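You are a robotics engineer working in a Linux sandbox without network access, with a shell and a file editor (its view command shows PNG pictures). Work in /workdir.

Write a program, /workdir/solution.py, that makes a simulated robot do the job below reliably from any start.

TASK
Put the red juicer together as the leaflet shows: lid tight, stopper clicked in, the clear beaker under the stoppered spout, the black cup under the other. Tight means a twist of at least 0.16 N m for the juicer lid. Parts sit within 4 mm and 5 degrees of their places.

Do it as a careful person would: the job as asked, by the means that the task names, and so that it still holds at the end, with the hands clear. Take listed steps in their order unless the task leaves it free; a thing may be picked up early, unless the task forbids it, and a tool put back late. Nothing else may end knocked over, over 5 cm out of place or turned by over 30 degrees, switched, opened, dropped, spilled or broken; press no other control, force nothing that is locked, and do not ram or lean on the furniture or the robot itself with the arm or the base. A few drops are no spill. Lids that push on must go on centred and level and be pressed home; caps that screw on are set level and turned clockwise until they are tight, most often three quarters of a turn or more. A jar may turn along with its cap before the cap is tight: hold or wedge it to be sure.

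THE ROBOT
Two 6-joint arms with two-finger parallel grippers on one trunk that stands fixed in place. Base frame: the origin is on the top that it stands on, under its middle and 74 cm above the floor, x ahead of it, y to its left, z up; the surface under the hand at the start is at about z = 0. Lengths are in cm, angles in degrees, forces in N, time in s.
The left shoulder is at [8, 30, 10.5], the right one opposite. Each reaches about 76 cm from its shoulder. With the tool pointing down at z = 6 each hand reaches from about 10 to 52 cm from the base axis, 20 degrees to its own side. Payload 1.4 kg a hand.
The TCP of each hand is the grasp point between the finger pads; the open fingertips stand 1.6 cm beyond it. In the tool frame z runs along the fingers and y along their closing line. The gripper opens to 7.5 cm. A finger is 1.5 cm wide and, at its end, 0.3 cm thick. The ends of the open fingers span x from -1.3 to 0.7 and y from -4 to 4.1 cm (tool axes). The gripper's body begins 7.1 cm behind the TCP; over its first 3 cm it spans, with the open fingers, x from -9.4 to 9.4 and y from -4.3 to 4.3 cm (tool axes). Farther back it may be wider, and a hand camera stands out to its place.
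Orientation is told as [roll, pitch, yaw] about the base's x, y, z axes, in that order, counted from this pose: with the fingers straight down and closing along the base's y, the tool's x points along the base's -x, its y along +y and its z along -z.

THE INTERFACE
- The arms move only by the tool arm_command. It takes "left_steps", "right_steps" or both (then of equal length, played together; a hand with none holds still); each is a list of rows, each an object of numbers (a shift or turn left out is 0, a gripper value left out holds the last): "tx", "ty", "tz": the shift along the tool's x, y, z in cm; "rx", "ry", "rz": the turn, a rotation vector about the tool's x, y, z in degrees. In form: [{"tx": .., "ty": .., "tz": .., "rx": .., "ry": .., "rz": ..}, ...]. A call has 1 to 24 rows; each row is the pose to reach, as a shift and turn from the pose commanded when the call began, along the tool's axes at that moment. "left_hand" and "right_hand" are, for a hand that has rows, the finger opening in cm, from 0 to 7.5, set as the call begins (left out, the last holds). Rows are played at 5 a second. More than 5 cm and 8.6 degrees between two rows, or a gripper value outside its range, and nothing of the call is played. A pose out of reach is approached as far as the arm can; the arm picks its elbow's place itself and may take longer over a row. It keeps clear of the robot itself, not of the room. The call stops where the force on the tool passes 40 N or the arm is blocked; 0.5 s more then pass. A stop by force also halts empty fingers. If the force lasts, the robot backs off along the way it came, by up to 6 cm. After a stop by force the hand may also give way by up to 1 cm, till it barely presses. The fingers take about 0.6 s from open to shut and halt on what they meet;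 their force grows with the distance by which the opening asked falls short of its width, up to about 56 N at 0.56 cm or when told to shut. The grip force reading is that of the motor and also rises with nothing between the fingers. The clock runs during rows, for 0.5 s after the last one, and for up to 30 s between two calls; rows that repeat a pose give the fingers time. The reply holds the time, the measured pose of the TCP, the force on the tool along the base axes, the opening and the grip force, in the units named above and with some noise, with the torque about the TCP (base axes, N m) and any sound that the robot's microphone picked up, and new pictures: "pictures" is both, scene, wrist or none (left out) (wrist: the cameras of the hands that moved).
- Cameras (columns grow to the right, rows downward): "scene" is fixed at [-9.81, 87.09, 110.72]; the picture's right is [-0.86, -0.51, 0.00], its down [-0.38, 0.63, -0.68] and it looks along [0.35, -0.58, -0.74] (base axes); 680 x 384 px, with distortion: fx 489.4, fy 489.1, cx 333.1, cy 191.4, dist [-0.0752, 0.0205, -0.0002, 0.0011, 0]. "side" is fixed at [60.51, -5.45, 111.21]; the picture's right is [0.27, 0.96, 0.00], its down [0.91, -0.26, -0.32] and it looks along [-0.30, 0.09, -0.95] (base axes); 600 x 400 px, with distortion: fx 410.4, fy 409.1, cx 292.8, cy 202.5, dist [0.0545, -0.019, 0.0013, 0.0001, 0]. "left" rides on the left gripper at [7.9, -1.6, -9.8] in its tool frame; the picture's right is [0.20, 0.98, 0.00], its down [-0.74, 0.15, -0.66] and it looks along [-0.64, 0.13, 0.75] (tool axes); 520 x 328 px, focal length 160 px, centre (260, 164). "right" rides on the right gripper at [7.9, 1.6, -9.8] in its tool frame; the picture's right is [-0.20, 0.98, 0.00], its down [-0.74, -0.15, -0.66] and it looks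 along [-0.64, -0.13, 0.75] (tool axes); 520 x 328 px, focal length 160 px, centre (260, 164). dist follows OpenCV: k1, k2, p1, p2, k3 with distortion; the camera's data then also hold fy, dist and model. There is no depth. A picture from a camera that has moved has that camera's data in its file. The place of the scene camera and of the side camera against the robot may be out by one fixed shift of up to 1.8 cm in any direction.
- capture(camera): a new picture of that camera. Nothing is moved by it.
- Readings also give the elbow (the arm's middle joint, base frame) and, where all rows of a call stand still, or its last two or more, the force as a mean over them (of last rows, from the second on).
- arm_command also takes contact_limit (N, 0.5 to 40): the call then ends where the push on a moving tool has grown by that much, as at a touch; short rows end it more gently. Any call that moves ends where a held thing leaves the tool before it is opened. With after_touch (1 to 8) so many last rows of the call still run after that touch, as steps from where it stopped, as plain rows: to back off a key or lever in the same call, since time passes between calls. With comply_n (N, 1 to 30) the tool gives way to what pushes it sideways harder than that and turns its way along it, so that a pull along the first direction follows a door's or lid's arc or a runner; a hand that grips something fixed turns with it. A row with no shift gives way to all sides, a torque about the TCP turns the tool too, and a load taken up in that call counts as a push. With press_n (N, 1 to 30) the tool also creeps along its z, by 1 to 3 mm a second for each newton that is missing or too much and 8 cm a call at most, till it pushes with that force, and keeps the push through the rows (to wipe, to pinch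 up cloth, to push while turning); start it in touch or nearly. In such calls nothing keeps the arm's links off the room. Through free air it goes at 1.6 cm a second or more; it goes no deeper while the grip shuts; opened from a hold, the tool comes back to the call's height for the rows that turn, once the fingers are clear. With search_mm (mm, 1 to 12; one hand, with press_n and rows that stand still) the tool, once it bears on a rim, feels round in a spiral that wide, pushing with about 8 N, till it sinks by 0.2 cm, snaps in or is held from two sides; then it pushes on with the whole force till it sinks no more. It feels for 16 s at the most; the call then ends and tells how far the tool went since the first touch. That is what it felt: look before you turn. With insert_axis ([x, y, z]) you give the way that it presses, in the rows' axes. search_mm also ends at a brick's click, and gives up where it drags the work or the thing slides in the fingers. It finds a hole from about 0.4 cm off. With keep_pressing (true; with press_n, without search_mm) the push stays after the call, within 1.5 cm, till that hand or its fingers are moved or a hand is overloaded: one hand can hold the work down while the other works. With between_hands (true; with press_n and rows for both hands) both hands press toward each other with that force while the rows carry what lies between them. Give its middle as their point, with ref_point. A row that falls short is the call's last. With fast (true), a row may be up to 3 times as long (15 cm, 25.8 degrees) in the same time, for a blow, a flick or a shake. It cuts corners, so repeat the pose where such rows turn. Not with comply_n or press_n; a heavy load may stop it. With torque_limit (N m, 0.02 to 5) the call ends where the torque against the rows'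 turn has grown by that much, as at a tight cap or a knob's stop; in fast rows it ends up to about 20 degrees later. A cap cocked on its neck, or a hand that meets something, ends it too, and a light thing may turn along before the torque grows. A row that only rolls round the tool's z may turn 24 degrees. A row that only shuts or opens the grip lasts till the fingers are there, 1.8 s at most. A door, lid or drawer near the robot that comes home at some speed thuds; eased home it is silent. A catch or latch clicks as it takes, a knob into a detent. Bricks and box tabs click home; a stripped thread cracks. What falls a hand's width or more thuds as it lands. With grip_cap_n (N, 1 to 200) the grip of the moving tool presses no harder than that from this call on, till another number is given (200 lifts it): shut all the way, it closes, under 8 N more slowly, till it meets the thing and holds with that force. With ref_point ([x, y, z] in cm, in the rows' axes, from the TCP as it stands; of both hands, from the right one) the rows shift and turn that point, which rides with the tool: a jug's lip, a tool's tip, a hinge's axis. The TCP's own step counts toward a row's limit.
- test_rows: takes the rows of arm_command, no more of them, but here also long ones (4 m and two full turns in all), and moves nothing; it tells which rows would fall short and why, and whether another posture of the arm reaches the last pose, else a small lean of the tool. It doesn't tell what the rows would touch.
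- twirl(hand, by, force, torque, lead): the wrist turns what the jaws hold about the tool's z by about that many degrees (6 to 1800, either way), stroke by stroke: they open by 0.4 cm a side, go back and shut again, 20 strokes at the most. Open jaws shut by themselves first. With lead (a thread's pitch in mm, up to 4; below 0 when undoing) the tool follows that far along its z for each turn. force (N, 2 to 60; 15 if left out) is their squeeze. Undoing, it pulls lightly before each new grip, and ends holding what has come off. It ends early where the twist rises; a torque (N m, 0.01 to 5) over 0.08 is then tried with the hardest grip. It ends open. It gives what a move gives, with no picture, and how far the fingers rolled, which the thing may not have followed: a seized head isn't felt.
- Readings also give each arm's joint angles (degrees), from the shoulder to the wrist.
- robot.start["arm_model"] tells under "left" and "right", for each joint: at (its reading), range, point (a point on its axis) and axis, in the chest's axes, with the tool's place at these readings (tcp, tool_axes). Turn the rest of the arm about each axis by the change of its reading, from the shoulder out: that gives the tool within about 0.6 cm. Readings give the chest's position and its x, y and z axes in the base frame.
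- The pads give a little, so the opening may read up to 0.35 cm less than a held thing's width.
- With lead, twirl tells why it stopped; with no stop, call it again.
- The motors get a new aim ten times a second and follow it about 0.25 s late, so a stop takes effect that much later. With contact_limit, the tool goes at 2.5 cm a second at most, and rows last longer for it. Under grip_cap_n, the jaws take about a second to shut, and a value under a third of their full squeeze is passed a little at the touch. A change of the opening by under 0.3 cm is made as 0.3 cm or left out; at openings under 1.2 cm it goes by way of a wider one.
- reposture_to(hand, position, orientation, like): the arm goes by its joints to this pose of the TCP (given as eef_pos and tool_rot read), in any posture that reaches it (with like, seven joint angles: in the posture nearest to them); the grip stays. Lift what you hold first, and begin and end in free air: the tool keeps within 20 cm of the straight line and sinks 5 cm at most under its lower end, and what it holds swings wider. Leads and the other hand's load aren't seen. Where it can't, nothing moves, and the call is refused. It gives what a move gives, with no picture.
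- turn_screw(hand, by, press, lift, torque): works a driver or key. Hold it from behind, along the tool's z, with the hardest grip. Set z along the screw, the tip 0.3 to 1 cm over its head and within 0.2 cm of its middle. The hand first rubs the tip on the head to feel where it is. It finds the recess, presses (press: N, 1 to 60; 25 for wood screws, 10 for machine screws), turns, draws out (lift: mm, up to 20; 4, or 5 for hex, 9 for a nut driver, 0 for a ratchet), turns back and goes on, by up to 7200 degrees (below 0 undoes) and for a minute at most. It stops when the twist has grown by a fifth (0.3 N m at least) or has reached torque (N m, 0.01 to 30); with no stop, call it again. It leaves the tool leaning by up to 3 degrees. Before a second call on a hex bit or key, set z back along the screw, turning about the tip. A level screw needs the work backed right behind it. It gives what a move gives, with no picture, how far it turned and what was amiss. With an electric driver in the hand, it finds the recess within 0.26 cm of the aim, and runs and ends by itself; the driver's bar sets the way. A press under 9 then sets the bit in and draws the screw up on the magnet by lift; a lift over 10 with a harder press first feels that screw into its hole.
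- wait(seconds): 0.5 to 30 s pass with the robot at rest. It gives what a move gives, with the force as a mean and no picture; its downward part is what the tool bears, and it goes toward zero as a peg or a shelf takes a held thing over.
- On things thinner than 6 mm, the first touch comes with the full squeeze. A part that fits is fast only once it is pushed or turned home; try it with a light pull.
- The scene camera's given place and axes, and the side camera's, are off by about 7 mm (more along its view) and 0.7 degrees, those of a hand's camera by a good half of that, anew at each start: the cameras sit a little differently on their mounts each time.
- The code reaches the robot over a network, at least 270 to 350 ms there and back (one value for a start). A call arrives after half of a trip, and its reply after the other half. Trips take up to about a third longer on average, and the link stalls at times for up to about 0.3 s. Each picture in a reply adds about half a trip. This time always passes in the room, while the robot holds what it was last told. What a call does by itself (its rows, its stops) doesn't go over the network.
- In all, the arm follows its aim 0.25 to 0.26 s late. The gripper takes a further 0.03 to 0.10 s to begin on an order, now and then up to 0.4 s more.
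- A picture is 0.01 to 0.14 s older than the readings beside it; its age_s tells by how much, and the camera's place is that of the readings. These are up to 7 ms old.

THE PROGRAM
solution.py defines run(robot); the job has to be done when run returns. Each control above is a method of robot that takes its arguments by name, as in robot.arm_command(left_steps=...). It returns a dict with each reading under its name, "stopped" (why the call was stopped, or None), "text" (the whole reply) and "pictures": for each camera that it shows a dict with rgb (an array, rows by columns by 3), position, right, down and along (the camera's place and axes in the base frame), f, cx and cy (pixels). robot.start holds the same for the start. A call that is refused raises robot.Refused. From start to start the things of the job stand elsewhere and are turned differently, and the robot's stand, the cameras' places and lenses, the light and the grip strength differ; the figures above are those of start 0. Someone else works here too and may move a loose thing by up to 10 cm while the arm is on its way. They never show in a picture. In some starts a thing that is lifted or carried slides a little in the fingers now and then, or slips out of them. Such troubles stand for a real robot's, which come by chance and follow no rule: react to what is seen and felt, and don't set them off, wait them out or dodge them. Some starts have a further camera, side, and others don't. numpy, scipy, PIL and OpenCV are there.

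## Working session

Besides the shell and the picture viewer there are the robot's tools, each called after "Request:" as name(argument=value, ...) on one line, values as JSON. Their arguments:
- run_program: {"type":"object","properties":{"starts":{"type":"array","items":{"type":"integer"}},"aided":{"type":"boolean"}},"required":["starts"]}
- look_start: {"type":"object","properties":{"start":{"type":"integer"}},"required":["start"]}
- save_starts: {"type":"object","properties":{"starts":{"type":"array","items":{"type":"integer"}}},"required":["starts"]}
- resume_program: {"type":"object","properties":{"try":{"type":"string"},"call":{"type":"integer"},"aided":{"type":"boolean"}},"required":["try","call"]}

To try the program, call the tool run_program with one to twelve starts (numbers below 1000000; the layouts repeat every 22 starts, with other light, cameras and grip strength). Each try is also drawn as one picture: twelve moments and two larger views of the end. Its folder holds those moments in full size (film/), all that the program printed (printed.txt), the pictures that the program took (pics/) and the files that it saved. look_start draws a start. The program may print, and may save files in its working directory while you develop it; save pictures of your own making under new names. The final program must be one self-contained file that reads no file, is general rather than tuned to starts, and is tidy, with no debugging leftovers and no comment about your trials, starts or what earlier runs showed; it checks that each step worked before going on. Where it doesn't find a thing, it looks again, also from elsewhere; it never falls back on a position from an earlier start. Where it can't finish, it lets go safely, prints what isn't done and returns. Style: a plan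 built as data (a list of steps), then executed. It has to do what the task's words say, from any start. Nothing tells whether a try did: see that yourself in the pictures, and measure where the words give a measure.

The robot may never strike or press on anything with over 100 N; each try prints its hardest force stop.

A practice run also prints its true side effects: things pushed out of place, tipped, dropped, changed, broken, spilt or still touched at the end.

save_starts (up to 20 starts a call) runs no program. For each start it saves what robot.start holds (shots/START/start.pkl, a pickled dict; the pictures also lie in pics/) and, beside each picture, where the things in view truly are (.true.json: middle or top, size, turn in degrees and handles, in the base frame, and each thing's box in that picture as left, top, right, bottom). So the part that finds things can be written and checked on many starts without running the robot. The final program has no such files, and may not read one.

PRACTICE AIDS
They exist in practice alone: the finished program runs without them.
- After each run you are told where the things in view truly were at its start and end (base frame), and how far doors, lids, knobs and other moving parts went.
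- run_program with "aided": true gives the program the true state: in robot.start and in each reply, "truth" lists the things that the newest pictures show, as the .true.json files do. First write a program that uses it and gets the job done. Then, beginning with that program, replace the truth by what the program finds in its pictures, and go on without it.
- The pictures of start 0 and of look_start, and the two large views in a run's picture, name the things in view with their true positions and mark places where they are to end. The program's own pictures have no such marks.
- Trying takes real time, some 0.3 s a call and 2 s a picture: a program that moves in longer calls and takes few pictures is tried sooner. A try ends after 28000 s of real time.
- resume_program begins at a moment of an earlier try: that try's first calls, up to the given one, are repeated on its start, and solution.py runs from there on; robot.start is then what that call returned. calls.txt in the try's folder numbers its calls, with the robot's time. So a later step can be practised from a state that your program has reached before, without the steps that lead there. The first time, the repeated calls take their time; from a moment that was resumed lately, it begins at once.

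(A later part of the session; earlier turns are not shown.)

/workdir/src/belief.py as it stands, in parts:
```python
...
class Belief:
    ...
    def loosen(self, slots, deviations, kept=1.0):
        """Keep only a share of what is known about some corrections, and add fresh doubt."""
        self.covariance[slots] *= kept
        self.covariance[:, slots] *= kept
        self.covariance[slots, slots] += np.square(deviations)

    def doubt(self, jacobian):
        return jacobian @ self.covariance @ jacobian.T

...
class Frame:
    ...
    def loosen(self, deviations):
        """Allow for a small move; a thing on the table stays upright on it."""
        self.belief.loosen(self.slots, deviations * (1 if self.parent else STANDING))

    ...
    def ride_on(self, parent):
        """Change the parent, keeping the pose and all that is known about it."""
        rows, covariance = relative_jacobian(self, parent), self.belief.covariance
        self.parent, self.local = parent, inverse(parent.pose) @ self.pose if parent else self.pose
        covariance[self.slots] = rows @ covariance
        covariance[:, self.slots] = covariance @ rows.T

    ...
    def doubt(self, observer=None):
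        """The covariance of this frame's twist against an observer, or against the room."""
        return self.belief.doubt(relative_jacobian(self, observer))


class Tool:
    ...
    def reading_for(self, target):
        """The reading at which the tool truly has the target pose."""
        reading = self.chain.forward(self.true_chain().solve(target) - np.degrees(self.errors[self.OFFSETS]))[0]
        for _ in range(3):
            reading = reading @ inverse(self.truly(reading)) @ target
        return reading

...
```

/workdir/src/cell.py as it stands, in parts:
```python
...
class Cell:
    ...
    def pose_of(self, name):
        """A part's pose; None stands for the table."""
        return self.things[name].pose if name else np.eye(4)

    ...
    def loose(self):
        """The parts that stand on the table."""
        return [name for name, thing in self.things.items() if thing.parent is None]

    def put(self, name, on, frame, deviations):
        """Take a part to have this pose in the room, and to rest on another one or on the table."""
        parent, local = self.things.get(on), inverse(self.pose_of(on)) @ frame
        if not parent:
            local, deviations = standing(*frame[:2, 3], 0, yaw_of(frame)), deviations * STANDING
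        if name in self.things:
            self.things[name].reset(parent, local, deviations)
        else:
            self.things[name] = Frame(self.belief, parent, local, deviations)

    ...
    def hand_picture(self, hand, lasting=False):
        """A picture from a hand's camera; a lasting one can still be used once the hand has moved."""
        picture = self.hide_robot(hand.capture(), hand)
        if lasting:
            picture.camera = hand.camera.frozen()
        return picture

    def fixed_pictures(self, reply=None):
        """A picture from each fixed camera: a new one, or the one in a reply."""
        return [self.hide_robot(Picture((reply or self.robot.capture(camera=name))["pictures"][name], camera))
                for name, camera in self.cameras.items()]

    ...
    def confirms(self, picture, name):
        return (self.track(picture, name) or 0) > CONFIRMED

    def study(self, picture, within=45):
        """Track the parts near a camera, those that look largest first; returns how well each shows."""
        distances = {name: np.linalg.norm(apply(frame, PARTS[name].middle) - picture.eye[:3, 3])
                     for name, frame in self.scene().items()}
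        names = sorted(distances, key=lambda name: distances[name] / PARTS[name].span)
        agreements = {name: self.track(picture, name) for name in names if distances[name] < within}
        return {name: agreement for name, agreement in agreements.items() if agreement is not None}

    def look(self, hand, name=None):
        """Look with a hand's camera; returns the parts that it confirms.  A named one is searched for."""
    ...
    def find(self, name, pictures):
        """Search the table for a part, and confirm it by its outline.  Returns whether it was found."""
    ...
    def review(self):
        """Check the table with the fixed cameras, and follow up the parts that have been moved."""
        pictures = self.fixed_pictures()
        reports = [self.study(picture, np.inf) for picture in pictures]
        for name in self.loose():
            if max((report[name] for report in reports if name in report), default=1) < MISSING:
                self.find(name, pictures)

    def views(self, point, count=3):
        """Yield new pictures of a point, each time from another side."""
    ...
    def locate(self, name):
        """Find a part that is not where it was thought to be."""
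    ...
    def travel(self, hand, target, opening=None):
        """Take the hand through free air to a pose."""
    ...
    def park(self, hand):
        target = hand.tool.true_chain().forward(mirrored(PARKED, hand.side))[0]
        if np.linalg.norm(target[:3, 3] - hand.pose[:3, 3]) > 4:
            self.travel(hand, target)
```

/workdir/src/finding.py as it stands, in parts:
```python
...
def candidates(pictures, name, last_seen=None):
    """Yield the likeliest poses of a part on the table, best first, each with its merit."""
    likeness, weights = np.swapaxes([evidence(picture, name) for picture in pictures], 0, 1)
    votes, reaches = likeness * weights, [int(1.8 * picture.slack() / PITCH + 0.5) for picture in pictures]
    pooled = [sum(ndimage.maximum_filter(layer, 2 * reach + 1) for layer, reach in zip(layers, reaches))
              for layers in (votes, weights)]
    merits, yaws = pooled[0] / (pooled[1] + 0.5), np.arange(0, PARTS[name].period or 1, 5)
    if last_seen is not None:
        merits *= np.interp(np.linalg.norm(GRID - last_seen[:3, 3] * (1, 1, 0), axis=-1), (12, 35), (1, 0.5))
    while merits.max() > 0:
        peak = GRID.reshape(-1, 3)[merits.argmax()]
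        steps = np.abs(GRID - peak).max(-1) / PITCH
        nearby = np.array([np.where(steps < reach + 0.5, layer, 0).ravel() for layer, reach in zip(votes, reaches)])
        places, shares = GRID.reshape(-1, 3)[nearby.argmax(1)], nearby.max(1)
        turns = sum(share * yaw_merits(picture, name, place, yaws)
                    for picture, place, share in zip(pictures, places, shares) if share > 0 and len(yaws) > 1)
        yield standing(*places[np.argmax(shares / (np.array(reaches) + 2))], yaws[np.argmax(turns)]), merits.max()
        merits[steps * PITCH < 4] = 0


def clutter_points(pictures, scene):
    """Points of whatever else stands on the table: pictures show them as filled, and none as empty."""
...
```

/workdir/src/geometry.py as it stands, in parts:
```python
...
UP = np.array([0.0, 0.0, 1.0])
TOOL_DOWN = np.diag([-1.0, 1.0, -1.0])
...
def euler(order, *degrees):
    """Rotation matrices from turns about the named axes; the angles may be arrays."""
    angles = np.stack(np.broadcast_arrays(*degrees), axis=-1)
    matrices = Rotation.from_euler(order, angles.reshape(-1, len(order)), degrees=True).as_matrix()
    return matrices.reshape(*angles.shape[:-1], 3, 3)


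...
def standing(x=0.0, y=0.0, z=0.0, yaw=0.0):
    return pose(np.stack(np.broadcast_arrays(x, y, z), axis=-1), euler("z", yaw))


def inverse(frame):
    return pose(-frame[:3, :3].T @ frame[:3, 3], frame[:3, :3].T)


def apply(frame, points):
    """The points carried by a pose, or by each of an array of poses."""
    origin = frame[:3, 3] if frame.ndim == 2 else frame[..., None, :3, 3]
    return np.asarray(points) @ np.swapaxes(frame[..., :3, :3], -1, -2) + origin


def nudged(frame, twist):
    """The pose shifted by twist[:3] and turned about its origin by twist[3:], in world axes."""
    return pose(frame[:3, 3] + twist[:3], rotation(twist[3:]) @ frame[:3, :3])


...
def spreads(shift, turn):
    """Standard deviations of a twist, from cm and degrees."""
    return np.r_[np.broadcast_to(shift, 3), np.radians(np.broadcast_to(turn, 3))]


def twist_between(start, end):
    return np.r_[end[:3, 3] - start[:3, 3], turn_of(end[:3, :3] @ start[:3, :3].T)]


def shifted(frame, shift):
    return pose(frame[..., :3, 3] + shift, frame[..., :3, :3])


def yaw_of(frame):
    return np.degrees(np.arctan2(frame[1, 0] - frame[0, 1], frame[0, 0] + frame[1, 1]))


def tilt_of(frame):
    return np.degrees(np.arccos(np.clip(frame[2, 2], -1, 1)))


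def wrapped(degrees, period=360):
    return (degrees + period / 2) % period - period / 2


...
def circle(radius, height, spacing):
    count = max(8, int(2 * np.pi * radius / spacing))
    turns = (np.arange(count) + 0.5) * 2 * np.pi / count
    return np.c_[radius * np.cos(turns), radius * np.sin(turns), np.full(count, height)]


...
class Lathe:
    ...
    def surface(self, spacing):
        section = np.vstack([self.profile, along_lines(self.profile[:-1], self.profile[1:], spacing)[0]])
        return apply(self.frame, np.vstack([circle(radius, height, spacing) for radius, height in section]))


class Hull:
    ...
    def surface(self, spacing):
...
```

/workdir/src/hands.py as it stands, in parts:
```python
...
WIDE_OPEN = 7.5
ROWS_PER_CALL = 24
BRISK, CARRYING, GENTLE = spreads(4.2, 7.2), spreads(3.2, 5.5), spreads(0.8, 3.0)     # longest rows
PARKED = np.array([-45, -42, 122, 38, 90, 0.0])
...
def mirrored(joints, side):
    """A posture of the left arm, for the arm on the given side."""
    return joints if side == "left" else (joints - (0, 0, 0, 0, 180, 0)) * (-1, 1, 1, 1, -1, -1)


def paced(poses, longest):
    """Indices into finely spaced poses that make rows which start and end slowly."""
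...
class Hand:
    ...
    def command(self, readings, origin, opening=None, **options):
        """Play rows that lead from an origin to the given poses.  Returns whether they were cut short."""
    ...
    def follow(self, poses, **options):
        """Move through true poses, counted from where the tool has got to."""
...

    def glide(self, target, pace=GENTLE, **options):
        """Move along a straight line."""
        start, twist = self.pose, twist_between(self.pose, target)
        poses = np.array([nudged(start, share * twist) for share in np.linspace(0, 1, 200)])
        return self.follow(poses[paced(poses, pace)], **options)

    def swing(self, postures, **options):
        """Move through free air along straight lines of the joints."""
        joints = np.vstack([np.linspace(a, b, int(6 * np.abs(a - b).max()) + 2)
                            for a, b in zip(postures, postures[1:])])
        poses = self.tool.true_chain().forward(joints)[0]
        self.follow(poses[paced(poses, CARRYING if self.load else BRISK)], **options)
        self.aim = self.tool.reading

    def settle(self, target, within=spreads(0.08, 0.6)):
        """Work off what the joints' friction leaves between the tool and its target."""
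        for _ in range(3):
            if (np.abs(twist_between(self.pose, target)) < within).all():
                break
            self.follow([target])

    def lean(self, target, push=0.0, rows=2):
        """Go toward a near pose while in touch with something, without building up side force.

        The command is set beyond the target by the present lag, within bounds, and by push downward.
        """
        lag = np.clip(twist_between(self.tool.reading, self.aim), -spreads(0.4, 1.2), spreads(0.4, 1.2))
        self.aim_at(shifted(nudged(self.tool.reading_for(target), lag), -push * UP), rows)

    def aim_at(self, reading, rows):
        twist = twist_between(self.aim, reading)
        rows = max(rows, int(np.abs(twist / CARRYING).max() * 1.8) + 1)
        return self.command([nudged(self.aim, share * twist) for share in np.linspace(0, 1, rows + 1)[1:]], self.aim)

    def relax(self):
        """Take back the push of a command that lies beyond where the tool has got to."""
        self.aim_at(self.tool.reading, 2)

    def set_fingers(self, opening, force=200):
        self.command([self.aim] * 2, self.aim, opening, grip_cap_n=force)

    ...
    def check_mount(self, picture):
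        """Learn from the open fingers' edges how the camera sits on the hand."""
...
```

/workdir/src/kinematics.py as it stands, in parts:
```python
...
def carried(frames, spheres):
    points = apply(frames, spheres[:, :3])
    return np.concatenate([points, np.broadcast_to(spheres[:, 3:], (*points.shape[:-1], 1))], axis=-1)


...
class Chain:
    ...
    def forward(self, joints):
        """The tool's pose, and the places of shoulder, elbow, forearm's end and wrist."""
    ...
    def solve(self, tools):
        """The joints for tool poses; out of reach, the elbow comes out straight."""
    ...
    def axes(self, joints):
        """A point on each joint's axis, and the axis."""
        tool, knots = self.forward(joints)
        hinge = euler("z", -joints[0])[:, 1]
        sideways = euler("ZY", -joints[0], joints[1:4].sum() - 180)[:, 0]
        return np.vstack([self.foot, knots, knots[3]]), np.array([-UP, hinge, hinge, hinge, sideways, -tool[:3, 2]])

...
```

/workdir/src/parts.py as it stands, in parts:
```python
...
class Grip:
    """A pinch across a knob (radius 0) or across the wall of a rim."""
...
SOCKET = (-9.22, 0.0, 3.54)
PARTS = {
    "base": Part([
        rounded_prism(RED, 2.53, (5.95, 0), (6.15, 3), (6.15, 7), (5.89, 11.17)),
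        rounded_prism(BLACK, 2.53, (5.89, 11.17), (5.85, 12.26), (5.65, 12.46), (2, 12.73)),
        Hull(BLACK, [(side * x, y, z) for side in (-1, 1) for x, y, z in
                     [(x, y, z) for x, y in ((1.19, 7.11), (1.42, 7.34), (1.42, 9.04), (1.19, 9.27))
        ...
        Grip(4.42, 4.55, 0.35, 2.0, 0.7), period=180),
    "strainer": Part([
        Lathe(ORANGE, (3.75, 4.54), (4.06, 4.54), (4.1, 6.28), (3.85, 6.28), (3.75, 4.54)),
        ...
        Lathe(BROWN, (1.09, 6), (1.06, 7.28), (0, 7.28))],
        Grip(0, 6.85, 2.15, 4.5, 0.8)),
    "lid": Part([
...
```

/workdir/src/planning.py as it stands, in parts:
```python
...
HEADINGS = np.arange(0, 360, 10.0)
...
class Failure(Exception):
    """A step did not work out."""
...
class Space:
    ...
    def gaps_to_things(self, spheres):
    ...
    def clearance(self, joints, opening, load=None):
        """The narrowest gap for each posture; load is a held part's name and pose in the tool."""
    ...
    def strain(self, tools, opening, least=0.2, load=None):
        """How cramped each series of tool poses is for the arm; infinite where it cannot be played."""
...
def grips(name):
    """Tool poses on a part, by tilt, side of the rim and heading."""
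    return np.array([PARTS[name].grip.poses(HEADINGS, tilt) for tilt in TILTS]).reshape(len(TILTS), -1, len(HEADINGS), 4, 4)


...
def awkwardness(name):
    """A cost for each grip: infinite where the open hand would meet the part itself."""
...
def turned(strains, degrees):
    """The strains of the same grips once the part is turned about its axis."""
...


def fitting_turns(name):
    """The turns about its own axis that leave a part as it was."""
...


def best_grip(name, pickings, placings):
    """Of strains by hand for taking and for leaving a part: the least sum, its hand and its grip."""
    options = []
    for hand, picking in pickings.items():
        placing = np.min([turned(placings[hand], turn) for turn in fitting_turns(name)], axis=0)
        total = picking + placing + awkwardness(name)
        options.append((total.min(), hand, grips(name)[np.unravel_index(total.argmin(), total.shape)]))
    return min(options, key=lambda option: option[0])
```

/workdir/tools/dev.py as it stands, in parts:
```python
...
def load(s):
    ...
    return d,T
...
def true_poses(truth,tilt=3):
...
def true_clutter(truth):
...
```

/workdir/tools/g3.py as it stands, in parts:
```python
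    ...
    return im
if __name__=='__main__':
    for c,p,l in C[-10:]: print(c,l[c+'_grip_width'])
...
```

```bash
cd /workdir; cat > src/handling.py <<'E'
from itertools import chain as in_turn
from cell import *
# --- cut ---

# ----------------------------------------------------------------------------------------
# Taking parts and setting them into their seats.
# ----------------------------------------------------------------------------------------

HOVER = 3.0 * UP
HOME = 0.45                         # a part that bears no higher than this has reached its seat
SNUG, ASTRAY = spreads(0.12, (1, 1, 2.5)), spreads((0.6, 0.6, 1.0), (5, 5, 10))
# Ways from a grip into free air, as points so far back along the fingers and so far up.
WAYS_OUT = [((0, 3), (5, 6)), ((0, 3), (0, 8)), ((0, 3), (5, 3)), ((0, 3), (0, 3.1)), ((4, 0), (8, 0)), ((3, 0), (4, 0))]


@dataclass
class Seat:
    """Where a part belongs: on which part (None: the table), its pose there, and the way out of it."""
    on: str
    local: np.ndarray
    way: tuple
    drop: float = 0.0       # how far it may fall, where the fingers cannot follow it down
    sweep: int = 0          # through how many degrees it may have to be turned to find its key

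    @property
    def support(self):
        """The part that bears it; None where it stands on the table."""
        return self.on if self.local[2, 3] else None

    def pose(self, scene):
        return scene[self.on] @ self.local if self.on else self.local

    def way_out(self, scene):
        return self.pose(scene)[:3, :3] @ self.way


SEATS = {
    "drum": Seat("base", standing(z=12.5), (0, 0, 6.5)),
    "wiper": Seat("drum", standing(z=0.6), (0, 0, 8.0), drop=2.0),
    "strainer": Seat("drum", standing(z=0.6), (0, 0, 8.0), drop=1.0),
    "auger": Seat("drum", standing(z=0.6), (0, 0, 8.0), sweep=70),
    "lid": Seat("drum", standing(z=6.5), (0, 0, 2.9)),
    "hopper": Seat("drum", standing(z=11.8), (0, 0, 3.3)),
    "pusher": Seat("drum", standing(z=8.8), (0, 0, 9.0)),
    "stopper": Seat("drum", standing(SOCKET[0], z=2.45), (0, 0, 2.4)),
    "beaker": Seat("base", standing(-10.8), (-3, 0, 0.8)),
    "cup": Seat("base", standing(10.8), (3, 0, 0.8)),
}


def skin_at(name, frames):
    """Small spheres over a part's surface."""
    return carried(frames, np.insert(PARTS[name].skin, 3, 0.2, axis=1))


def is_seated(cell, name):
    offset, period = inverse(SEATS[name].pose(cell.scene())) @ cell.pose_of(name), PARTS[name].period
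    return (np.hypot(*offset[:2, 3]) < 0.3 and abs(offset[2, 3]) < HOME and tilt_of(offset) < 4
            and (not period or abs(wrapped(yaw_of(offset), period)) < 4.5))


# -- choosing grips -----------------------------------------------------------------------

def picking_strains(cell, name, frame):
    return {hand: cell.space(hand, cell.scene(name), parked=True).strains(name, frame, HOVER, PARTS[name].grip.opening, 0.3)
            for hand in cell.hands}


def placing_strains(cell, name, scene):
    seat, strains = SEATS[name], {}
    for hand in cell.hands:
        plain = cell.space(hand, scene, parked=True).strains(
            name, shifted(seat.pose(scene), seat.drop * UP), seat.way_out(scene) - seat.drop * UP, PARTS[name].grip.width + 1, 0.2)
        strains[hand] = np.max([turned(plain, turn) for turn in range(0, seat.sweep + 1, 10)], axis=0)
    return strains


def free_spots(cell, name, avoid=np.empty((0, 3)), count=6):
    """Yield well spread places on the table for a part, each with the yaws at which it has room there."""
    scene, part = cell.scene(name), PARTS[name]
    spots = np.array([(x, y, 0.0) for x in range(20, 50, 2) for y in range(-56, 67, 2)])
    taken = cKDTree(np.vstack([apply(frame, PARTS[other].skin) for other, frame in scene.items()]
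                              + [hand.tool.chain.column[:, :3] for hand in cell.hands] + [cell.clutter.data, avoid])[:, :2])
    room = taken.query(spots[:, :2])[0] - np.percentile(np.hypot(*part.skin[:, :2].T), 70)
    detour = sum(np.linalg.norm(spots - cell.pose_of(end)[:3, 3], axis=1) for end in (name, "base"))
    merit, yaws = np.where(room > 2, np.minimum(room, 7) - detour / 15, -np.inf), HEADINGS[:part.period // 10 or 1]
    for _ in range(count):
        if np.isfinite(merit.max()):
            spot = spots[merit.argmax()]
            yield spot, yaws[taken.query(apply(standing(*spot, yaws), part.skin)[..., :2])[0].min(1) > 1.5]
            merit[np.linalg.norm(spots - spot, axis=1) < 9] = -np.inf


def table_stops(cell, name, avoid=np.empty((0, 3))):
    """Yield seats on the table for a part, each with the strains of its grips there."""
    for spot, yaws in free_spots(cell, name, avoid):
        there = picking_strains(cell, name, pose(spot))
        for yaw in yaws:
            yield Seat(None, standing(*spot, yaw), HOVER), {hand: turned(strains, yaw) for hand, strains in there.items()}


def cheapest(options, complaint):
    """Of tuples that begin with a cost, the rest of the cheapest."""
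    cost, *choice = min(options, key=lambda option: option[0], default=(np.inf,))
    if np.isinf(cost):
        raise Failure(complaint)
    return choice


def choose_transfer(cell, name):
    """A hand, a grip and a seat: the part's own or, where no one grip will do, a stop on the table."""
    pickings = picking_strains(cell, name, cell.pose_of(name))
    placings = placing_strains(cell, name, cell.scene(name))
    options = [(*best_grip(name, pickings, placings), SEATS[name])]
    if options[0][0] > best_grip(name, pickings)[0] + best_grip(name, placings)[0] + 5:
        for stop, strains in table_stops(cell, name):
            cost, hand, grip = best_grip(name, pickings, strains)
            options.append((cost + best_grip(name, strains, placings)[0] + 2, hand, grip, stop))
    return cheapest(options, f"no grip takes the {name} to its place")


# -- coming and going ---------------------------------------------------------------------

def way_out(cell, hand, tool, opening):
    """Two poses that lead from a grip into free air, as moves in the tool's own axes."""
    ways = np.array([[shifted(tool @ pose(-back * UP), rise * UP) for back, rise in (np.divide(near, 2), near, far)]
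                     for near, far in WAYS_OUT])
    strains = cell.space(hand).strain(ways, opening, -0.1)
    return inverse(tool) @ ways[np.isfinite(strains).argmax(), 1:]


def back_off(cell, hand, opening):
    hand.set_fingers(opening)
    hand.glide(*hand.pose @ way_out(cell, hand, hand.pose, opening), pace=2 * GENTLE)


def reach(cell, hand, name, grip, opening):
    """Bring the open hand to a pose on a part, making sure by sight that the part is still there."""
    cell.park(cell.other(hand))
    thing, bottom = cell.things[name], cell.bottom_of(name)
    witnesses = set(cell.things) - set(cell.scene(bottom))
    near, far = grip @ way_out(cell, hand, thing.pose @ grip, opening)
    cell.travel(hand, thing.pose @ far, opening)
    cell.things[bottom].loosen(spreads(0.2, 1))
    seen = witnesses & cell.look(hand, bottom)
    if seen:
        hand.glide(thing.pose @ near, pace=2 * GENTLE)
        if not witnesses & cell.look(hand):
            hand.glide(thing.pose @ far, pace=2 * GENTLE)
            seen = witnesses & cell.look(hand, bottom)
    if not seen:
        expected = thing.pose
        cell.locate(bottom)
        if (np.abs(twist_between(expected, thing.pose)) > spreads(1, 10)).any():
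            raise Failure(f"the {bottom} has been moved")
        cell.park(cell.other(hand))
        cell.travel(hand, thing.pose @ far, opening)
    hand.glide(thing.pose @ near, thing.pose @ grip, pace=1.5 * GENTLE)
    hand.settle(thing.pose @ grip)


def squeeze(hand, grip, name):
    hand.set_fingers(0, grip.force)
    if abs(hand.opening - grip.width) > 0.8:
        raise Failure(f"the fingers did not close on the {name}")


def lift(cell, hand):
    """Raise the held part out of its seat, or off the table as far as there is room above it."""
    name, scene = hand.load, cell.scene(hand.load)
    offset = cell.pose_of(name)[:3, 3] - SEATS[name].pose(cell.scene())[:3, 3]
    if np.hypot(*offset[:2]) < 2.5:
        rise = max(SEATS[name].way[2] - offset[2], 0.3) * UP
    else:
        room = cell.space(hand, scene).gaps_to_things(skin_at(name, shifted(cell.pose_of(name), HOVER))).min()
        rise = HOVER if room > 0 else HOVER / 3
    hand.glide(shifted(hand.pose, rise), pace=1.5 * GENTLE)


def pick(cell, hand, name, grip):
    thing = cell.things[name]
    reach(cell, hand, name, grip, PARTS[name].grip.opening)
    squeeze(hand, PARTS[name].grip, name)
    thing.ride_on(hand.tool)
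    thing.loosen(spreads(0.15, 2.5))
    hand.load = name
    lift(cell, hand)
    cell.look(hand, name)


def inspect(cell, hand, name, guesses):
    """Find out where a part has come to rest; each guess is a support, a pose and its doubt."""
    cell.put(name, *guesses[0])
    for pictures in in_turn([[cell.hand_picture(hand)]], cell.views(apply(guesses[0][1], PARTS[name].middle))):
        for picture in pictures:
            cell.study(picture)
        for guess in guesses:
            cell.put(name, *guess)
            if any([cell.confirms(picture, name) for picture in pictures]):
                return
    cell.put(name, None, guesses[0][1], ASTRAY)
    cell.locate(name)


class Placing:
    """The way of a held part into a seat."""

    def __init__(self, cell, hand, seat):
        self.cell, self.hand, self.seat, self.name = cell, hand, seat, hand.load
        self.thing, self.space = cell.things[self.name], cell.space(hand, cell.scene(self.name), parked=True)
        self.way, yaws = seat.way_out(cell.scene()), fitting_turns(self.name)
        tools = self.goal(yaws) @ inverse(self.thing.local)
        strains = self.space.strain(shifted(tools[:, None], np.linspace(seat.drop * UP, self.way, 3)), hand.opening + 1, -0.2)
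        strains = np.max([turned(strains, turn) for turn in range(0, seat.sweep + 1, 10)], axis=0)
        self.strain, self.yaw = strains.min(), yaws[strains.argmin()]

    def goal(self, yaw):
        return self.cell.pose_of(self.seat.on) @ self.seat.local @ standing(yaw=yaw)

    def tool(self, shift):
        """The tool's pose with the part shifted from its seat."""
        return shifted(self.goal(self.yaw) @ inverse(self.thing.local), shift)

    def height(self):
        return self.thing.pose[2, 3] - self.goal(0)[2, 3]

    def carry_out(self):
        if np.isinf(self.strain):
            raise Failure(f"the {self.name} cannot be set down as it is held")
        self.arrive()
        self.insert()
        self.release()

    def arrive(self):
        """Hover over the seat, and follow it if it has been moved."""
        cell, hand = self.cell, self.hand
        cell.park(cell.other(hand))
        cell.travel(hand, self.tool(self.way))
        self.thing.loosen(spreads(0.15, 1.5))
        if self.seat.on:
            cell.things["base"].loosen(spreads(0.1, 0.5))
            if not cell.look(hand, self.name) - {self.name, *cell.scene("base")}:
                cell.review()
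            if (np.abs(twist_between(hand.pose, self.tool(self.way))) > spreads(3, 15)).any():
                raise Failure(f"the {self.name} is no longer over its seat")
        hand.glide(self.tool(self.way), self.tool(self.way[2] * UP))
        hand.settle(self.tool(self.way[2] * UP))

    def floor(self):
        """How far down the part is to be guided."""
        if not self.seat.drop:
            return -1.2
        heights = np.arange(0, self.way[2], 0.2)
        joints = self.space.chain.solve(self.tool(heights[:, None] * UP))
        return heights[self.space.clearance(joints, self.hand.opening + 0.6) < 0.1].max(initial=-0.2) + 0.2

    def lower(self, floor):
        """Let the part down till it bears on something or gets to the floor."""
        while self.height() > floor + 0.2:
            before = self.height()
            step = min(1.0, before - floor)
            self.hand.lean(self.tool((before - step) * UP), rows=3)
            if before - self.height() < 0.25 * step:
                break

    def insert(self):
        floor = self.floor()
        remedies = [self.find_key, self.aim_again, self.stir, self.find_key, self.aim_again, partial(self.stir, 1.1),
                    self.find_key]
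        self.lower(floor)
        while self.height() > max(floor, 0) + HOME:
            if not remedies:
                raise Failure(f"the {self.name} does not go down")
            remedies.pop(0)()
            self.lower(floor)
        if self.height() < -0.9:
            self.hand.load = None
            raise Failure(f"the {self.name} was not felt to bear on anything")

    def aim_again(self):
        above = (self.height() + 0.6) * UP
        self.hand.relax()
        self.hand.glide(self.tool(above))
        self.thing.loosen(spreads(0.15, 1.5))
        self.cell.look(self.hand, self.name)
        self.hand.settle(self.tool(above))

    def stir(self, radius=0.7):
        """Circle round the aim under a light push, so that the part finds the opening."""
        centre = self.hand.tool.reading_for(self.tool((self.height() - 0.6) * UP))
        turns = np.linspace(0, 5 * np.pi, ROWS_PER_CALL)
        radii = radius * np.interp(turns, np.pi * np.array([0, 3, 4.3, 5]), (0.3, 1, 1, 0))
        self.hand.command(shifted(centre, np.c_[radii * np.cos(turns), radii * np.sin(turns), 0 * turns]), self.hand.aim)

    def find_key(self):
        """Turn a keyed part under a light push till it sinks; the next search goes the other way."""
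        resting = self.height()
        if self.seat.sweep and resting < 2:
            for _ in range(self.seat.sweep // 7):
                self.yaw += self.key_step
                self.hand.lean(self.tool((resting - 0.4) * UP), rows=3)
                if self.height() < resting - 0.35:
                    return
            self.key_step *= -1
    key_step = 7

    def release(self):
        cell, hand, name, support = self.cell, self.hand, self.name, self.seat.support
        hand.relax()
        held, goal = self.thing.pose, self.goal(self.yaw)
        cell.put(name, support, goal if support else held, SNUG)
        hand.load = None
        back_off(cell, hand, PARTS[name].grip.width + 1)
        if self.seat.drop:
            inspect(cell, hand, name, [(support, goal, SNUG), (support, held, ASTRAY)])
        else:
            cell.look(hand)


def transfer(cell, name, hand, grip, seat):
    pick(cell, hand, name, grip)
    Placing(cell, hand, seat).carry_out()


def put_aside(cell, name, avoid):
    pickings = picking_strains(cell, name, cell.pose_of(name))
    options = [(*best_grip(name, pickings, strains), stop) for stop, strains in table_stops(cell, name, avoid)]
    transfer(cell, name, *cheapest(options, f"there is no room to put the {name} aside"))


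def in_the_way(cell, points, margin=1.2):
    """The loose parts, other than the base, that come near some points."""
    return [name for name in cell.loose() if name != "base"
            and PARTS[name].tree.query(apply(inverse(cell.pose_of(name)), points), distance_upper_bound=margin)[0].min() < margin]


def let_go(cell):
    """After a failure: set down what is held, free the hands, and look for what has been lost."""
    for hand in cell.hands:
        lost = [name for name, thing in cell.things.items() if thing.parent is hand.tool and name != hand.load]
        if hand.load:
            lift(cell, hand)
            placings = [Placing(cell, hand, Seat(None, standing(*spot, yaw), HOVER))
                        for spot, yaws in free_spots(cell, hand.load) for yaw in yaws]
            options = [(placing.strain, placing) for placing in placings]
            cheapest(options, f"there is no room to set the {hand.load} down")[0].carry_out()
        elif lost or cell.space(hand).clearance(hand.joints[None], hand.opening)[0] < 1.5:
            last_seen = [cell.pose_of(name) for name in lost]
            for name, frame in zip(lost, last_seen):
                cell.put(name, None, frame, ASTRAY)
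            back_off(cell, hand, min(hand.opening + 1.5, WIDE_OPEN))
            for name, frame in zip(lost, last_seen):
                support, seat = SEATS[name].support, SEATS[name].pose(cell.scene())
                if support and np.hypot(*(frame - seat)[:2, 3]) < 4:
                    inspect(cell, hand, name, [(support, seat, SNUG), (support, shifted(seat, UP), ASTRAY)])
                else:
                    cell.locate(name)
E
cat > src/job.py <<'E'
from itertools import combinations
from handling import *
# --- cut ---

# ----------------------------------------------------------------------------------------
# The steps of the job.
# ----------------------------------------------------------------------------------------

SURVEY = np.array([(-70, -12, 95, 72, 52, 100), (42, -9, 83, 73, 92, 99),
                   (78, -32, 109, 74, 132, -100), (-4, -18, 94, 75, 136, -93)], float)
PLAINEST_FIRST = ("hopper", "lid", "base", "pusher", "auger", "wiper", "strainer", "drum", "cup", "beaker", "stopper")
POST = Grip(0, 16.2, 2.5, 5.0, 1.3)
POST_GRIPS = np.concatenate([standing(y=8.19) @ POST.poses(np.arange(0, 360, 90), tilt) for tilt in range(30, 81, 10)])
COLLAR = replace(PARTS["lid"].grip, force=20)
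TIGHT = 0.45                        # N m on the wrist, of which the joints' friction makes up to 0.2
# With one finger on the stopper and the other under the spout, in the drum's frame.
PINCHES = np.concatenate([standing(SOCKET[0], 0, 2.55, HEADINGS) @ pose(axes=euler("ZY", roll, 0) @ np.eye(3) * 0 + euler("y", -90) @ TOOL_DOWN @ euler("z", roll))
                          @ pose((-0.1, 0, -0.6)) for roll in (-90, 90)])
PINCHED = 5.15                      # the widest that spout and stopper are once it is in


def survey(cell):
    """Find all parts and the clutter, and learn how the cameras and the arms are off."""
    pictures = [] if cell.things else cell.fixed_pictures(cell.robot.start)
    for hand in cell.hands:
        hand.swing([hand.joints, np.maximum(hand.joints - (0, 30, 0, 0, 0, 0), hand.tool.chain.limits[:, 0] + 8),
                    mirrored(PARKED, hand.side)])
    pictures += cell.fixed_pictures()
    for hand in cell.hands:
        for posture in SURVEY:
            hand.swing([hand.joints, mirrored(posture, hand.side)], opening=WIDE_OPEN)
            pictures.append(cell.hand_picture(hand, lasting=True))
        hand.swing([hand.joints, mirrored(PARKED, hand.side)])
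    elsewhere = (fresh for y in (35, 0, 60, -35) for x in (18, 42) for fresh in cell.views(np.array([x, y, 8.0]), 1))
    for fresh in in_turn([[], []], elsewhere):
        pictures += fresh[:2]
        for picture in fresh:
            cell.study(picture, np.inf)
        missing = [name for name in PLAINEST_FIRST if name not in cell.things and not cell.find(name, pictures)]
        if cell.things:
            cell.clutter = cKDTree(clutter_points(pictures, cell.scene()))
        if not missing:
            return
    raise Failure(f"not found: {', '.join(missing)}")


# -- turning things about their axes ------------------------------------------------------

def best_stroke(cell, name, grips, opening, angle):
    """A hand and a grip with which a part can be turned toward an angle, and by how much."""
    turns, options = np.linspace(0, angle, int(abs(angle) / 10) + 2), []
    tools = cell.pose_of(name) @ standing(yaw=turns) @ grips[:, None]
    for hand in cell.hands:
        first = cell.space(hand, parked=True).strain(shifted(tools[:, :1], np.outer((0, 1), HOVER)), opening, 0.15)
        space, worst = cell.space(hand, cell.scene(name), parked=True), first
        for step, turn in enumerate(turns[1:], 1):
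            live = np.isfinite(worst)
            if live.any():
                worst[live] = np.maximum(worst[live], space.strain(shifted(tools[live, step, None], np.outer((0, 1), HOVER)), opening, 0.5))
                options.append((worst.min() + abs(angle - turn) / 10, hand, grips[worst.argmin()], turn))
    return cheapest(options, f"no grip turns the {name}")


def arc(frame, grip, start, end):
    """Tool poses that turn a frame about its axis from one angle to another."""
    return frame @ standing(yaw=np.linspace(start, end, int(abs(end - start) / 5) + 2)[1:]) @ grip


def assembled(base):
    """The poses of all parts in the finished juicer."""
    scene = {"base": base}
    for name, seat in SEATS.items():
        scene[name] = seat.pose(scene)
    return scene


def corridor(name, scene):
    """Points that a part passes through on the way into its seat."""
    ends = shifted(SEATS[name].pose(scene), np.outer((0, 1), SEATS[name].way_out(scene)))
    return apply(ends, PARTS[name].skin).reshape(-1, 3)


def pinches(cell, scene):
    """For each hand, the strain and the pose of its best pinch on the stopper."""
    tools = scene["drum"] @ PINCHES[:, None] @ pose(np.outer((0, -2, -4), UP))
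    strains = {hand: cell.space(hand, scene, parked=True).strain(tools, WIDE_OPEN) for hand in cell.hands}
    return [(strain.min(), hand, PINCHES[strain.argmin()]) for hand, strain in strains.items()]


def finishing_strain(cell, base, bound):
    """How hard the work at the spouts would be with the base in this pose; infinite above the bound."""
    whole, names = assembled(base), ["base", *SEATS]
    total = min(option[0] for option in pinches(cell, {name: whole[name] for name in names[:-2]}))
    for name in ("stopper", "beaker", "cup", "drum"):
        if total > bound or cell.clutter.query(corridor(name, whole), distance_upper_bound=1.5)[0].min() < 1.5:
            return np.inf
        total += best_grip(name, placing_strains(cell, name, {k: whole[k] for k in names[:names.index(name)]}))[0]
    return total


def swept_by_base(base, turn):
    return apply(base @ standing(yaw=np.linspace(0, turn, int(abs(turn) / 10) + 2)), PARTS["base"].skin).reshape(-1, 3)


def best_turn(cell):
    """By how much the base should be turned, if at all, for the arms to work at both spouts."""
    base, options = cell.pose_of("base"), [(np.inf, 0)]
    for turn in sorted(range(-180, 181, 15), key=abs):
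        swept = swept_by_base(base, turn)
        price = (abs(turn) / 15 + 8 + 5 * len(in_the_way(cell, swept))) if turn else 0
        if price + 15 < min(options)[0] and (not turn or cell.clutter.query(swept, distance_upper_bound=1)[0].min() > 1):
            options.append((price + finishing_strain(cell, base @ standing(yaw=turn), min(options)[0] - price), turn))
    return cheapest(options, "the spouts are out of reach however the base is turned")[0]


def turn_base(cell):
    goal = yaw_of(cell.pose_of("base")) + (turn := best_turn(cell))
    for _ in range(8):
        if abs(turn) < 6:
            return
        swept = swept_by_base(cell.pose_of("base"), turn)
        for name in in_the_way(cell, swept):
            put_aside(cell, name, swept)
        hand, grip, stroke = best_stroke(cell, "base", POST_GRIPS, POST.opening, turn)
        reach(cell, hand, "base", grip, POST.opening)
        squeeze(hand, POST, "base's post")
        try:
            hand.follow(arc(cell.pose_of("base"), grip, 0, stroke))
            hand.relax()
        finally:
            cell.put("base", None, hand.pose @ inverse(grip), spreads(0.7, 5))
        back_off(cell, hand, POST.opening)
        inspect(cell, hand, "base", [(None, cell.pose_of("base"), spreads(0.7, 5))])
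        turn += wrapped(goal - yaw_of(cell.pose_of("base")) - turn)
    raise Failure("the base does not turn")


# -- putting the juicer together ----------------------------------------------------------

def make_room(cell, name):
    """Put aside loose parts that stand in a part's way or in that of the hand."""
    scene = cell.scene(name)
    for other in in_the_way(cell, corridor(name, scene)):
        if other != name:
            put_aside(cell, other, keep_free(cell))


def keep_free(cell):
    return apply(cell.pose_of("base"), circle(19, 0, 2).tolist() + circle(12, 0, 2).tolist())


def fit(cell, name):
    """Take a part to its seat."""
    for _ in range(4):
        if is_seated(cell, name):
            return
        cell.review()
        make_room(cell, name)
        transfer(cell, name, *choose_transfer(cell, name))
    if not is_seated(cell, name):
        raise Failure(f"the {name} does not sit right")


def wind_up(hand, axis):
    """Turn on clockwise in small steps; returns the greatest twist that is met."""
    start, centre, twists = hand.aim, pose(hand.tool.reading[:3, 3]), [0]
    while max(twists) < TIGHT and len(twists) < 8:
        hand.command([centre @ standing(yaw=-3 * len(twists)) @ inverse(centre) @ start] * 2, hand.aim)
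        twists.append(hand.twist)
    return max(twists)


def tighten_lid(cell):
    """Screw the lid down in strokes, and wind it up against its seat."""
    cell.put("lid", "drum", SEATS["lid"].pose(cell.scene()), SNUG)
    grips_on_collar = np.concatenate([COLLAR.poses(HEADINGS, tilt) for tilt in range(45, 81, 5)])
    hand, grip, stroke = best_stroke(cell, "lid", grips_on_collar, WIDE_OPEN, -90)
    reach(cell, hand, "lid", grip, WIDE_OPEN)
    lid, collar, turned_by = standing(*cell.pose_of("lid")[:3, 3], yaw_of(cell.pose_of("lid"))), COLLAR, 0
    while turned_by < 900:
        squeeze(hand, collar, "lid")
        start = hand.pose
        met = hand.follow(arc(lid, grip, 0, stroke + 12), torque_limit=0.3)
        twist = wind_up(hand, lid) if met or hand.twist > 0.3 else 0
        angle = np.degrees(twist_between(start, hand.pose)[5])
        turned_by -= angle
        hand.set_fingers(WIDE_OPEN)
        if twist >= TIGHT - 0.05:
            back_off(cell, hand, WIDE_OPEN)
            cell.things["base"].loosen(spreads(0.2, 3))
            cell.things["lid"].loosen(spreads(0.2, 1))
            cell.look(hand)
            return
        collar = replace(collar, force=collar.force + 5 * bool(twist or turned_by > 360))
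        hand.follow(arc(lid, grip, angle, 0))
        hand.settle(lid @ grip)
    raise Failure("the lid does not get tight")


def click_stopper(cell):
    """Press the stopper home between the fingers, which spares the drum a push that would tip it."""
    fit(cell, "stopper")
    if np.isinf(min(option[0] for option in pinches(cell, cell.scene()))):
        near = apply(cell.pose_of("drum"), [SOCKET]) * (1, 1, 0.5)
        for name in in_the_way(cell, near, 16):
            put_aside(cell, name, keep_free(cell))
    hand, grip = cheapest(pinches(cell, cell.scene()), "no hand can pinch the stopper")
    reach(cell, hand, "drum", grip, WIDE_OPEN)
    hand.sounds = ""
    for force in (15, 45):
        hand.set_fingers(0, force)
    clicked = 4.3 < hand.opening < PINCHED
    back_off(cell, hand, WIDE_OPEN)
    cell.look(hand)
    if not clicked:
        seat = SEATS["stopper"].pose(cell.scene())
        inspect(cell, hand, "stopper", [("drum", seat, SNUG), ("drum", shifted(seat, UP), ASTRAY)])
        raise Failure("the stopper did not click in")


def finish(cell):
    """Take the hands away, and see that everything still sits."""
    for _ in range(2):
        for hand in cell.hands:
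            cell.park(hand)
        cell.review()
        astray = [name for name in ("beaker", "cup") if not is_seated(cell, name)]
        if not astray:
            return
        for name in astray:
            fit(cell, name)
    raise Failure("the beaker and the cup do not stay in their places")


# ----------------------------------------------------------------------------------------
# The plan, in the leaflet's order.
# ----------------------------------------------------------------------------------------

ATTEMPTS = 4
PLAN = [
    ("find the parts", survey),
    ("turn the base so that both spouts can be reached", turn_base),
    ("set the drum on the base", fit, "drum"),
    ("put the wiper frame in", fit, "wiper"),
    ("put the strainer in", fit, "strainer"),
    ("put the auger in", fit, "auger"),
    ("set the lid on", fit, "lid"),
    ("screw the lid tight", tighten_lid),
    ("set the hopper on", fit, "hopper"),
    ("put the pusher in", fit, "pusher"),
    ("click the stopper in", click_stopper),
    ("stand the beaker under the stoppered spout", fit, "beaker"),
    ("stand the cup under the other spout", fit, "cup"),
    ("clear the hands and check", finish),
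]


def succeeds(aim, action, *arguments):
    try:
        action(*arguments)
    except Failure as failure:
        print(f"Could not {aim}: {failure}.")
        return False
    return True


def carry_out(cell, aim, action, *arguments):
    """Try a step until it works; after each failure the hands are freed."""
    for _ in range(ATTEMPTS):
        if succeeds(aim, action, cell, *arguments):
            return True
        any(succeeds("let go", let_go, cell) for _ in range(2))
    return False


def run(robot):
    cell = Cell(robot)
    for done, step in enumerate(PLAN):
        if not carry_out(cell, *step):
            for hand in cell.hands:
                succeeds("clear the hands", cell.park, hand)
            print("Not done:", "; ".join(aim for aim, *_ in PLAN[done:]) + ".")
            return
    print("The juicer is put together.")
E
python - <<'E'
s=open('/workdir/src/job.py').read()
s=s.replace('''pose(axes=euler("ZY", roll, 0) @ np.eye(3) * 0 + euler("y", -90) @ TOOL_DOWN @ euler("z", roll))
                          @ pose''','''pose(axes=euler("YZ", 90, roll + 180) * -1 @ -np.eye(3))
                          @ pose''').replace('''pose(axes=euler("YZ", 90, roll + 180) * -1 @ -np.eye(3))''','''pose(axes=euler("y", -90) @ TOOL_DOWN @ euler("z", roll))''')
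s=s.replace("from itertools import combinations\n","from dataclasses import replace\n")
open('/workdir/src/job.py','w').write(s)
s=open('/workdir/src/handling.py').read()
s=s.replace("from itertools import chain as in_turn\n","from functools import partial\nfrom itertools import chain as in_turn\n")
open('/workdir/src/handling.py','w').write(s)
s=open('/workdir/src/hands.py').read()
a=s.index('    def glide(');b=s.index('    def swing(')
s=s[:a]+'''    def glide(self, *targets, pace=GENTLE):
        """Move along straight lines through poses."""
        legs = [(start, twist_between(start, end)) for start, end in zip((self.pose, *targets), targets)]
        poses = np.array([nudged(start, share * twist) for start, twist in legs for share in np.linspace(0, 1, 100)])
        self.follow(poses[paced(poses, pace)])

'''+s[b:]
s=s.replace('''            self.follow([target])

''','''            self.follow([target])
        self.aim = self.tool.reading

''').replace('''    def lean(self, target, push=0.0, rows=2):''','''    def lean(self, target, rows=2):''').replace("within bounds, and by push downward.","within bounds.").replace("self.aim_at(shifted(nudged(self.tool.reading_for(target), lag), -push * UP), rows)","self.aim_at(nudged(self.tool.reading_for(target), lag), rows)")
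open('/workdir/src/hands.py','w').write(s)
s=open('/workdir/src/cell.py').read()
s=s.replace('''    def put(self''','''    def bottom_of(self, name):
        """The part on the table that a part rides on, or that it is."""
        return next((other for other in self.loose() if name not in self.scene(other)), name)

    def put(self''',1)
s=s.replace('''        if lasting:
''','''        if lasting:
            if hand.opening > WIDE_OPEN - 0.2:
                hand.check_mount(picture)
''')
open('/workdir/src/cell.py','w').write(s)
s=open('/workdir/src/planning.py').read()
a=s.index('def best_grip(')
s=s[:a]+'''def best_grip(name, pickings, placings=None):
    """Of strains by hand for taking and for leaving a part: the least sum, its hand and its grip."""
    options = []
    for hand, picking in pickings.items():
        placing = np.min([turned(placings[hand], turn) for turn in fitting_turns(name)], axis=0) if placings else 0
        total = picking + placing + awkwardness(name)
        options.append((total.min(), hand, grips(name)[np.unravel_index(total.argmin(), total.shape)]))
    return min(options, key=lambda option: option[0])
'''
open('/workdir/src/planning.py','w').write(s)
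s=open('/workdir/src/finding.py').read()
s=s.replace('''    if last_seen is not None:
''','''    if last_seen is not None:
        yaws = yaws + yaw_of(last_seen)
''')
open('/workdir/src/finding.py','w').write(s)
s=open('/workdir/src/parts.py').read()
s=s.replace("Grip(0, 6.85, 2.15, 4.5, 0.8))","Grip(0, 6.85, 2.15, 4.5, 0.8, 25))")
open('/workdir/src/parts.py','w').write(s)
E
cat > tools/feas.py <<'E'
from dev import *
from job import *
class R: pass
def truth_cell(k):
    d,T=load(k);r=R();r.start=d;c=Cell(r)
    for n,F in true_poses(T.values()).items(): c.put(n,None,F,spreads(.05,.5))
    c.clutter=cKDTree(true_clutter(T.values()))
    for h in c.hands: h.tool.errors[:]=0;h.tool.reading=h.tool.chain.forward(mirrored(PARKED,h.side))[0]
    return c
if __name__=='__main__':
  for k in map(int,sys.argv[1:]):
    c=truth_cell(k);t0=time.process_time();B=c.pose_of('base')
    if len(c.things)<11: print(k,'missing',set(PARTS)-set(c.things));continue
    o='%d base(%.0f,%.0f) y%.0f f0=%.0f'%(k,*B[:2,3],yaw_of(B),finishing_strain(c,B,1e9))
    try:
        t=best_turn(c);o+=' turn %d f=%.0f t%.0f'%(t,finishing_strain(c,B@standing(yaw=t),1e9),time.process_time()-t0)
        if t: o+=str(in_the_way(c,swept_by_base(B,t)))
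        while abs(t)>5:
            h,g,s=best_stroke(c,'base',POST_GRIPS,5,t);o+=' %s%.0f'%(h.side[0],s);t-=s;c.put('base',None,c.pose_of('base')@standing(yaw=s),SNUG)
        for n in SEATS:
            b=[x for x in in_the_way(c,corridor(n,c.scene(n))) if x!=n]
            for x in b:
                st=next(table_stops(c,x,keep_free(c)))[0];c.put(x,None,st.local,SNUG);o+=' aside:'+x
            for i in range(3):
                h,g,st=choose_transfer(c,n);o+=' %s:%s%.0f'%(n[:3],h.side[0],180-tilt_of(g));c.put(n,st.support,st.pose(c.scene()),SNUG)
                if st.on: break
            if n=='lid':
                h,g,s=best_stroke(c,'lid',np.concatenate([COLLAR.poses(HEADINGS,tilt) for tilt in range(45,81,5)]),7.5,-90);o+=' [%s%.0f/%.0f]'%(h.side[0],180-tilt_of(g),s)
            if n=='stopper': o+=' [%.1f]'%min(x[0] for x in pinches(c,c.scene()))
    except Failure as e: o+=' FAIL '+str(e)
    print(o,'t%.0f'%(time.process_time()-t0),flush=True)
E
(tools/py tools/feas.py 0 1 2 3 4 5 6 7 8 9 10 > /tmp/o0.txt 2>&1 &); tools/py tools/feas.py 11 12 13 14 15 16 17 18 19 20 21 > /tmp/o1.txt 2>&1; sleep 20; cat /tmp/o0.txt /tmp/o1.txt
```

```text
0 base(48,-4) y-102 f0=inf turn 15 f=11 t14[] r8 r8 dru:l60 wip:l55 str:r55 aug:r65 lid:r55 [r70/-90] hop:r60 pus:r70 sto:l50 [1.7] bea:l50 cup:r35 t33
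1 base(38,2) y34 f0=12 turn 0 f=12 t21 dru:l15 dru:l45 wip:l40 str:l50 aug:l55 lid:r55 [l65/-90] hop:l55 pus:l65 sto:r35 [2.5] bea:r50 cup:r30 cup:l45 t51
2 base(52,9) y10 f0=17 turn 0 f=17 t15 dru:l60 wip:l55 str:l55 aug:l65 lid:l60 [l70/-90] hop:l60 pus:l70 sto:l40 [1.3] bea:l50 cup:r30 cup:l60 t36
3 base(39,26) y179 f0=inf turn -30 f=14 t22[] l-30 dru:l45 wip:l40 str:l45 aug:l55 lid:l45 [l65/-90] hop:l55 pus:l60 FAIL no grip takes the stopper to its place t36
4 base(50,0) y176 f0=inf turn -45 f=14 t29[] l-45 dru:l55 wip:l55 str:l55 aug:l65 lid:r60 [l75/-90] hop:l60 pus:l70 FAIL no grip takes the stopper to its place t44
5 base(48,-16) y-88 f0=10 turn 0 f=10 t17 dru:r50 wip:r50 str:r50 aug:l55 aug:r60 lid:r55 [r65/-90] hop:r55 pus:r65 sto:l50 [1.2] bea:l50 cup:r35 t38
6 base(43,-2) y-10 f0=14 turn 0 f=14 t21 dru:l60 wip:r55 str:r55 aug:r60 lid:r55 [l70/-90] hop:l60 pus:r65 sto:l40 [2.5] bea:l50 cup:r55 t40
7 base(40,29) y-98 f0=15 turn 0 f=15 t12 dru:l40 dru:l40 wip:l40 str:l45 aug:l55 lid:l45 [l60/-90] hop:l55 pus:l60 sto:l50 [3.6] bea:l50 cup:l30 t29
8 base(42,-6) y-95 f0=11 turn 0 f=11 t14 dru:r55 wip:r50 str:r50 aug:r60 lid:r55 [r65/-90] hop:r55 pus:r65 sto:r10 sto:l45 [1.9] bea:l50 cup:r35 t36
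9 base(39,22) y-93 f0=14 turn 0 f=14 t12 dru:l40 wip:l40 str:l40 aug:l55 lid:l45 [l60/-90] hop:l55 pus:l60 sto:l50 [4.1] bea:l50 cup:l40 t25
10 base(48,11) y59 f0=11 turn 0 f=11 t17 dru:l15 dru:l50 wip:l50 str:l55 aug:l60 lid:l55 [l65/-90] hop:l60 pus:l65 sto:r45 [1.5] bea:r50 cup:r35 cup:l45 t41
11 base(40,34) y-90 f0=15 turn 0 f=15 t13 dru:l20 dru:l40 wip:l40 str:l45 aug:l55 lid:l45 [l60/-90] hop:l55 pus:l55 sto:l50 [inf] bea:l50 cup:l45 t32
12 base(37,14) y-83 f0=14 turn 0 f=14 t18 dru:l40 wip:l40 str:l45 aug:l55 lid:l55 [l60/-90] hop:l55 pus:l60 sto:l45 [5.3] bea:l50 cup:r35 t33
13 base(46,28) y-85 f0=12 turn 0 f=12 t11 dru:l40 wip:l45 str:l45 aug:l55 lid:l55 [l65/-90] hop:l55 pus:l60 sto:l50 [2.9] bea:l50 cup:l40 t26
14 base(37,19) y-177 f0=22 turn 0 f=22 t19 dru:l45 wip:l40 str:l45 aug:l55 lid:l45 [l60/-90] hop:l55 pus:l60 FAIL no grip takes the stopper to its place t32
15 base(38,-18) y-92 f0=10 turn 0 f=10 t20 dru:r50 wip:r50 str:r45 aug:r50 lid:r45 [r65/-90] hop:r55 pus:r55 sto:r50 [1.6] bea:l50 cup:r45 t39
16 base(55,10) y130 f0=16 turn 0 f=16 t11 dru:l60 wip:l55 str:l55 aug:l65 lid:l60 [l75/-90] hop:l60 pus:l70 FAIL no grip takes the stopper to its place t21
17 base(47,2) y77 f0=inf turn 15 f=11 t22[] r15 dru:l20 dru:l55 wip:l50 str:l55 aug:l65 lid:r60 [l70/-90] hop:l60 pus:l70 sto:r45 [1.9] bea:r50 cup:r55 t40
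18 base(46,-7) y95 f0=12 turn 0 f=12 t19 dru:l20 dru:r50 wip:r55 str:r55 aug:r60 lid:r55 [r65/-90] hop:r55 pus:l70 sto:r45 [2.3] bea:r50 cup:r45 t42
19 base(43,-16) y-90 f0=10 turn 0 f=10 t19 dru:r45 wip:r45 str:r45 aug:r55 lid:r50 [r65/-90] hop:r55 pus:r65 sto:l50 [1.3] bea:l50 cup:r35 t35
20 base(40,35) y-160 f0=inf turn 60 f=15 t43[] l43 l17 dru:l40 wip:l40 str:l45 aug:l55 lid:l45 [l60/-90] hop:l55 pus:l55 sto:l50 [3.3] bea:l50 cup:l35 t56
21 base(39,18) y107 f0=10 turn 0 f=10 t16 dru:l25 dru:l40 wip:l50 str:l45 aug:r70 lid:l45 [l65/-90] hop:l55 pus:l60 sto:r50 [1.2] bea:l50 cup:l30 t34
```

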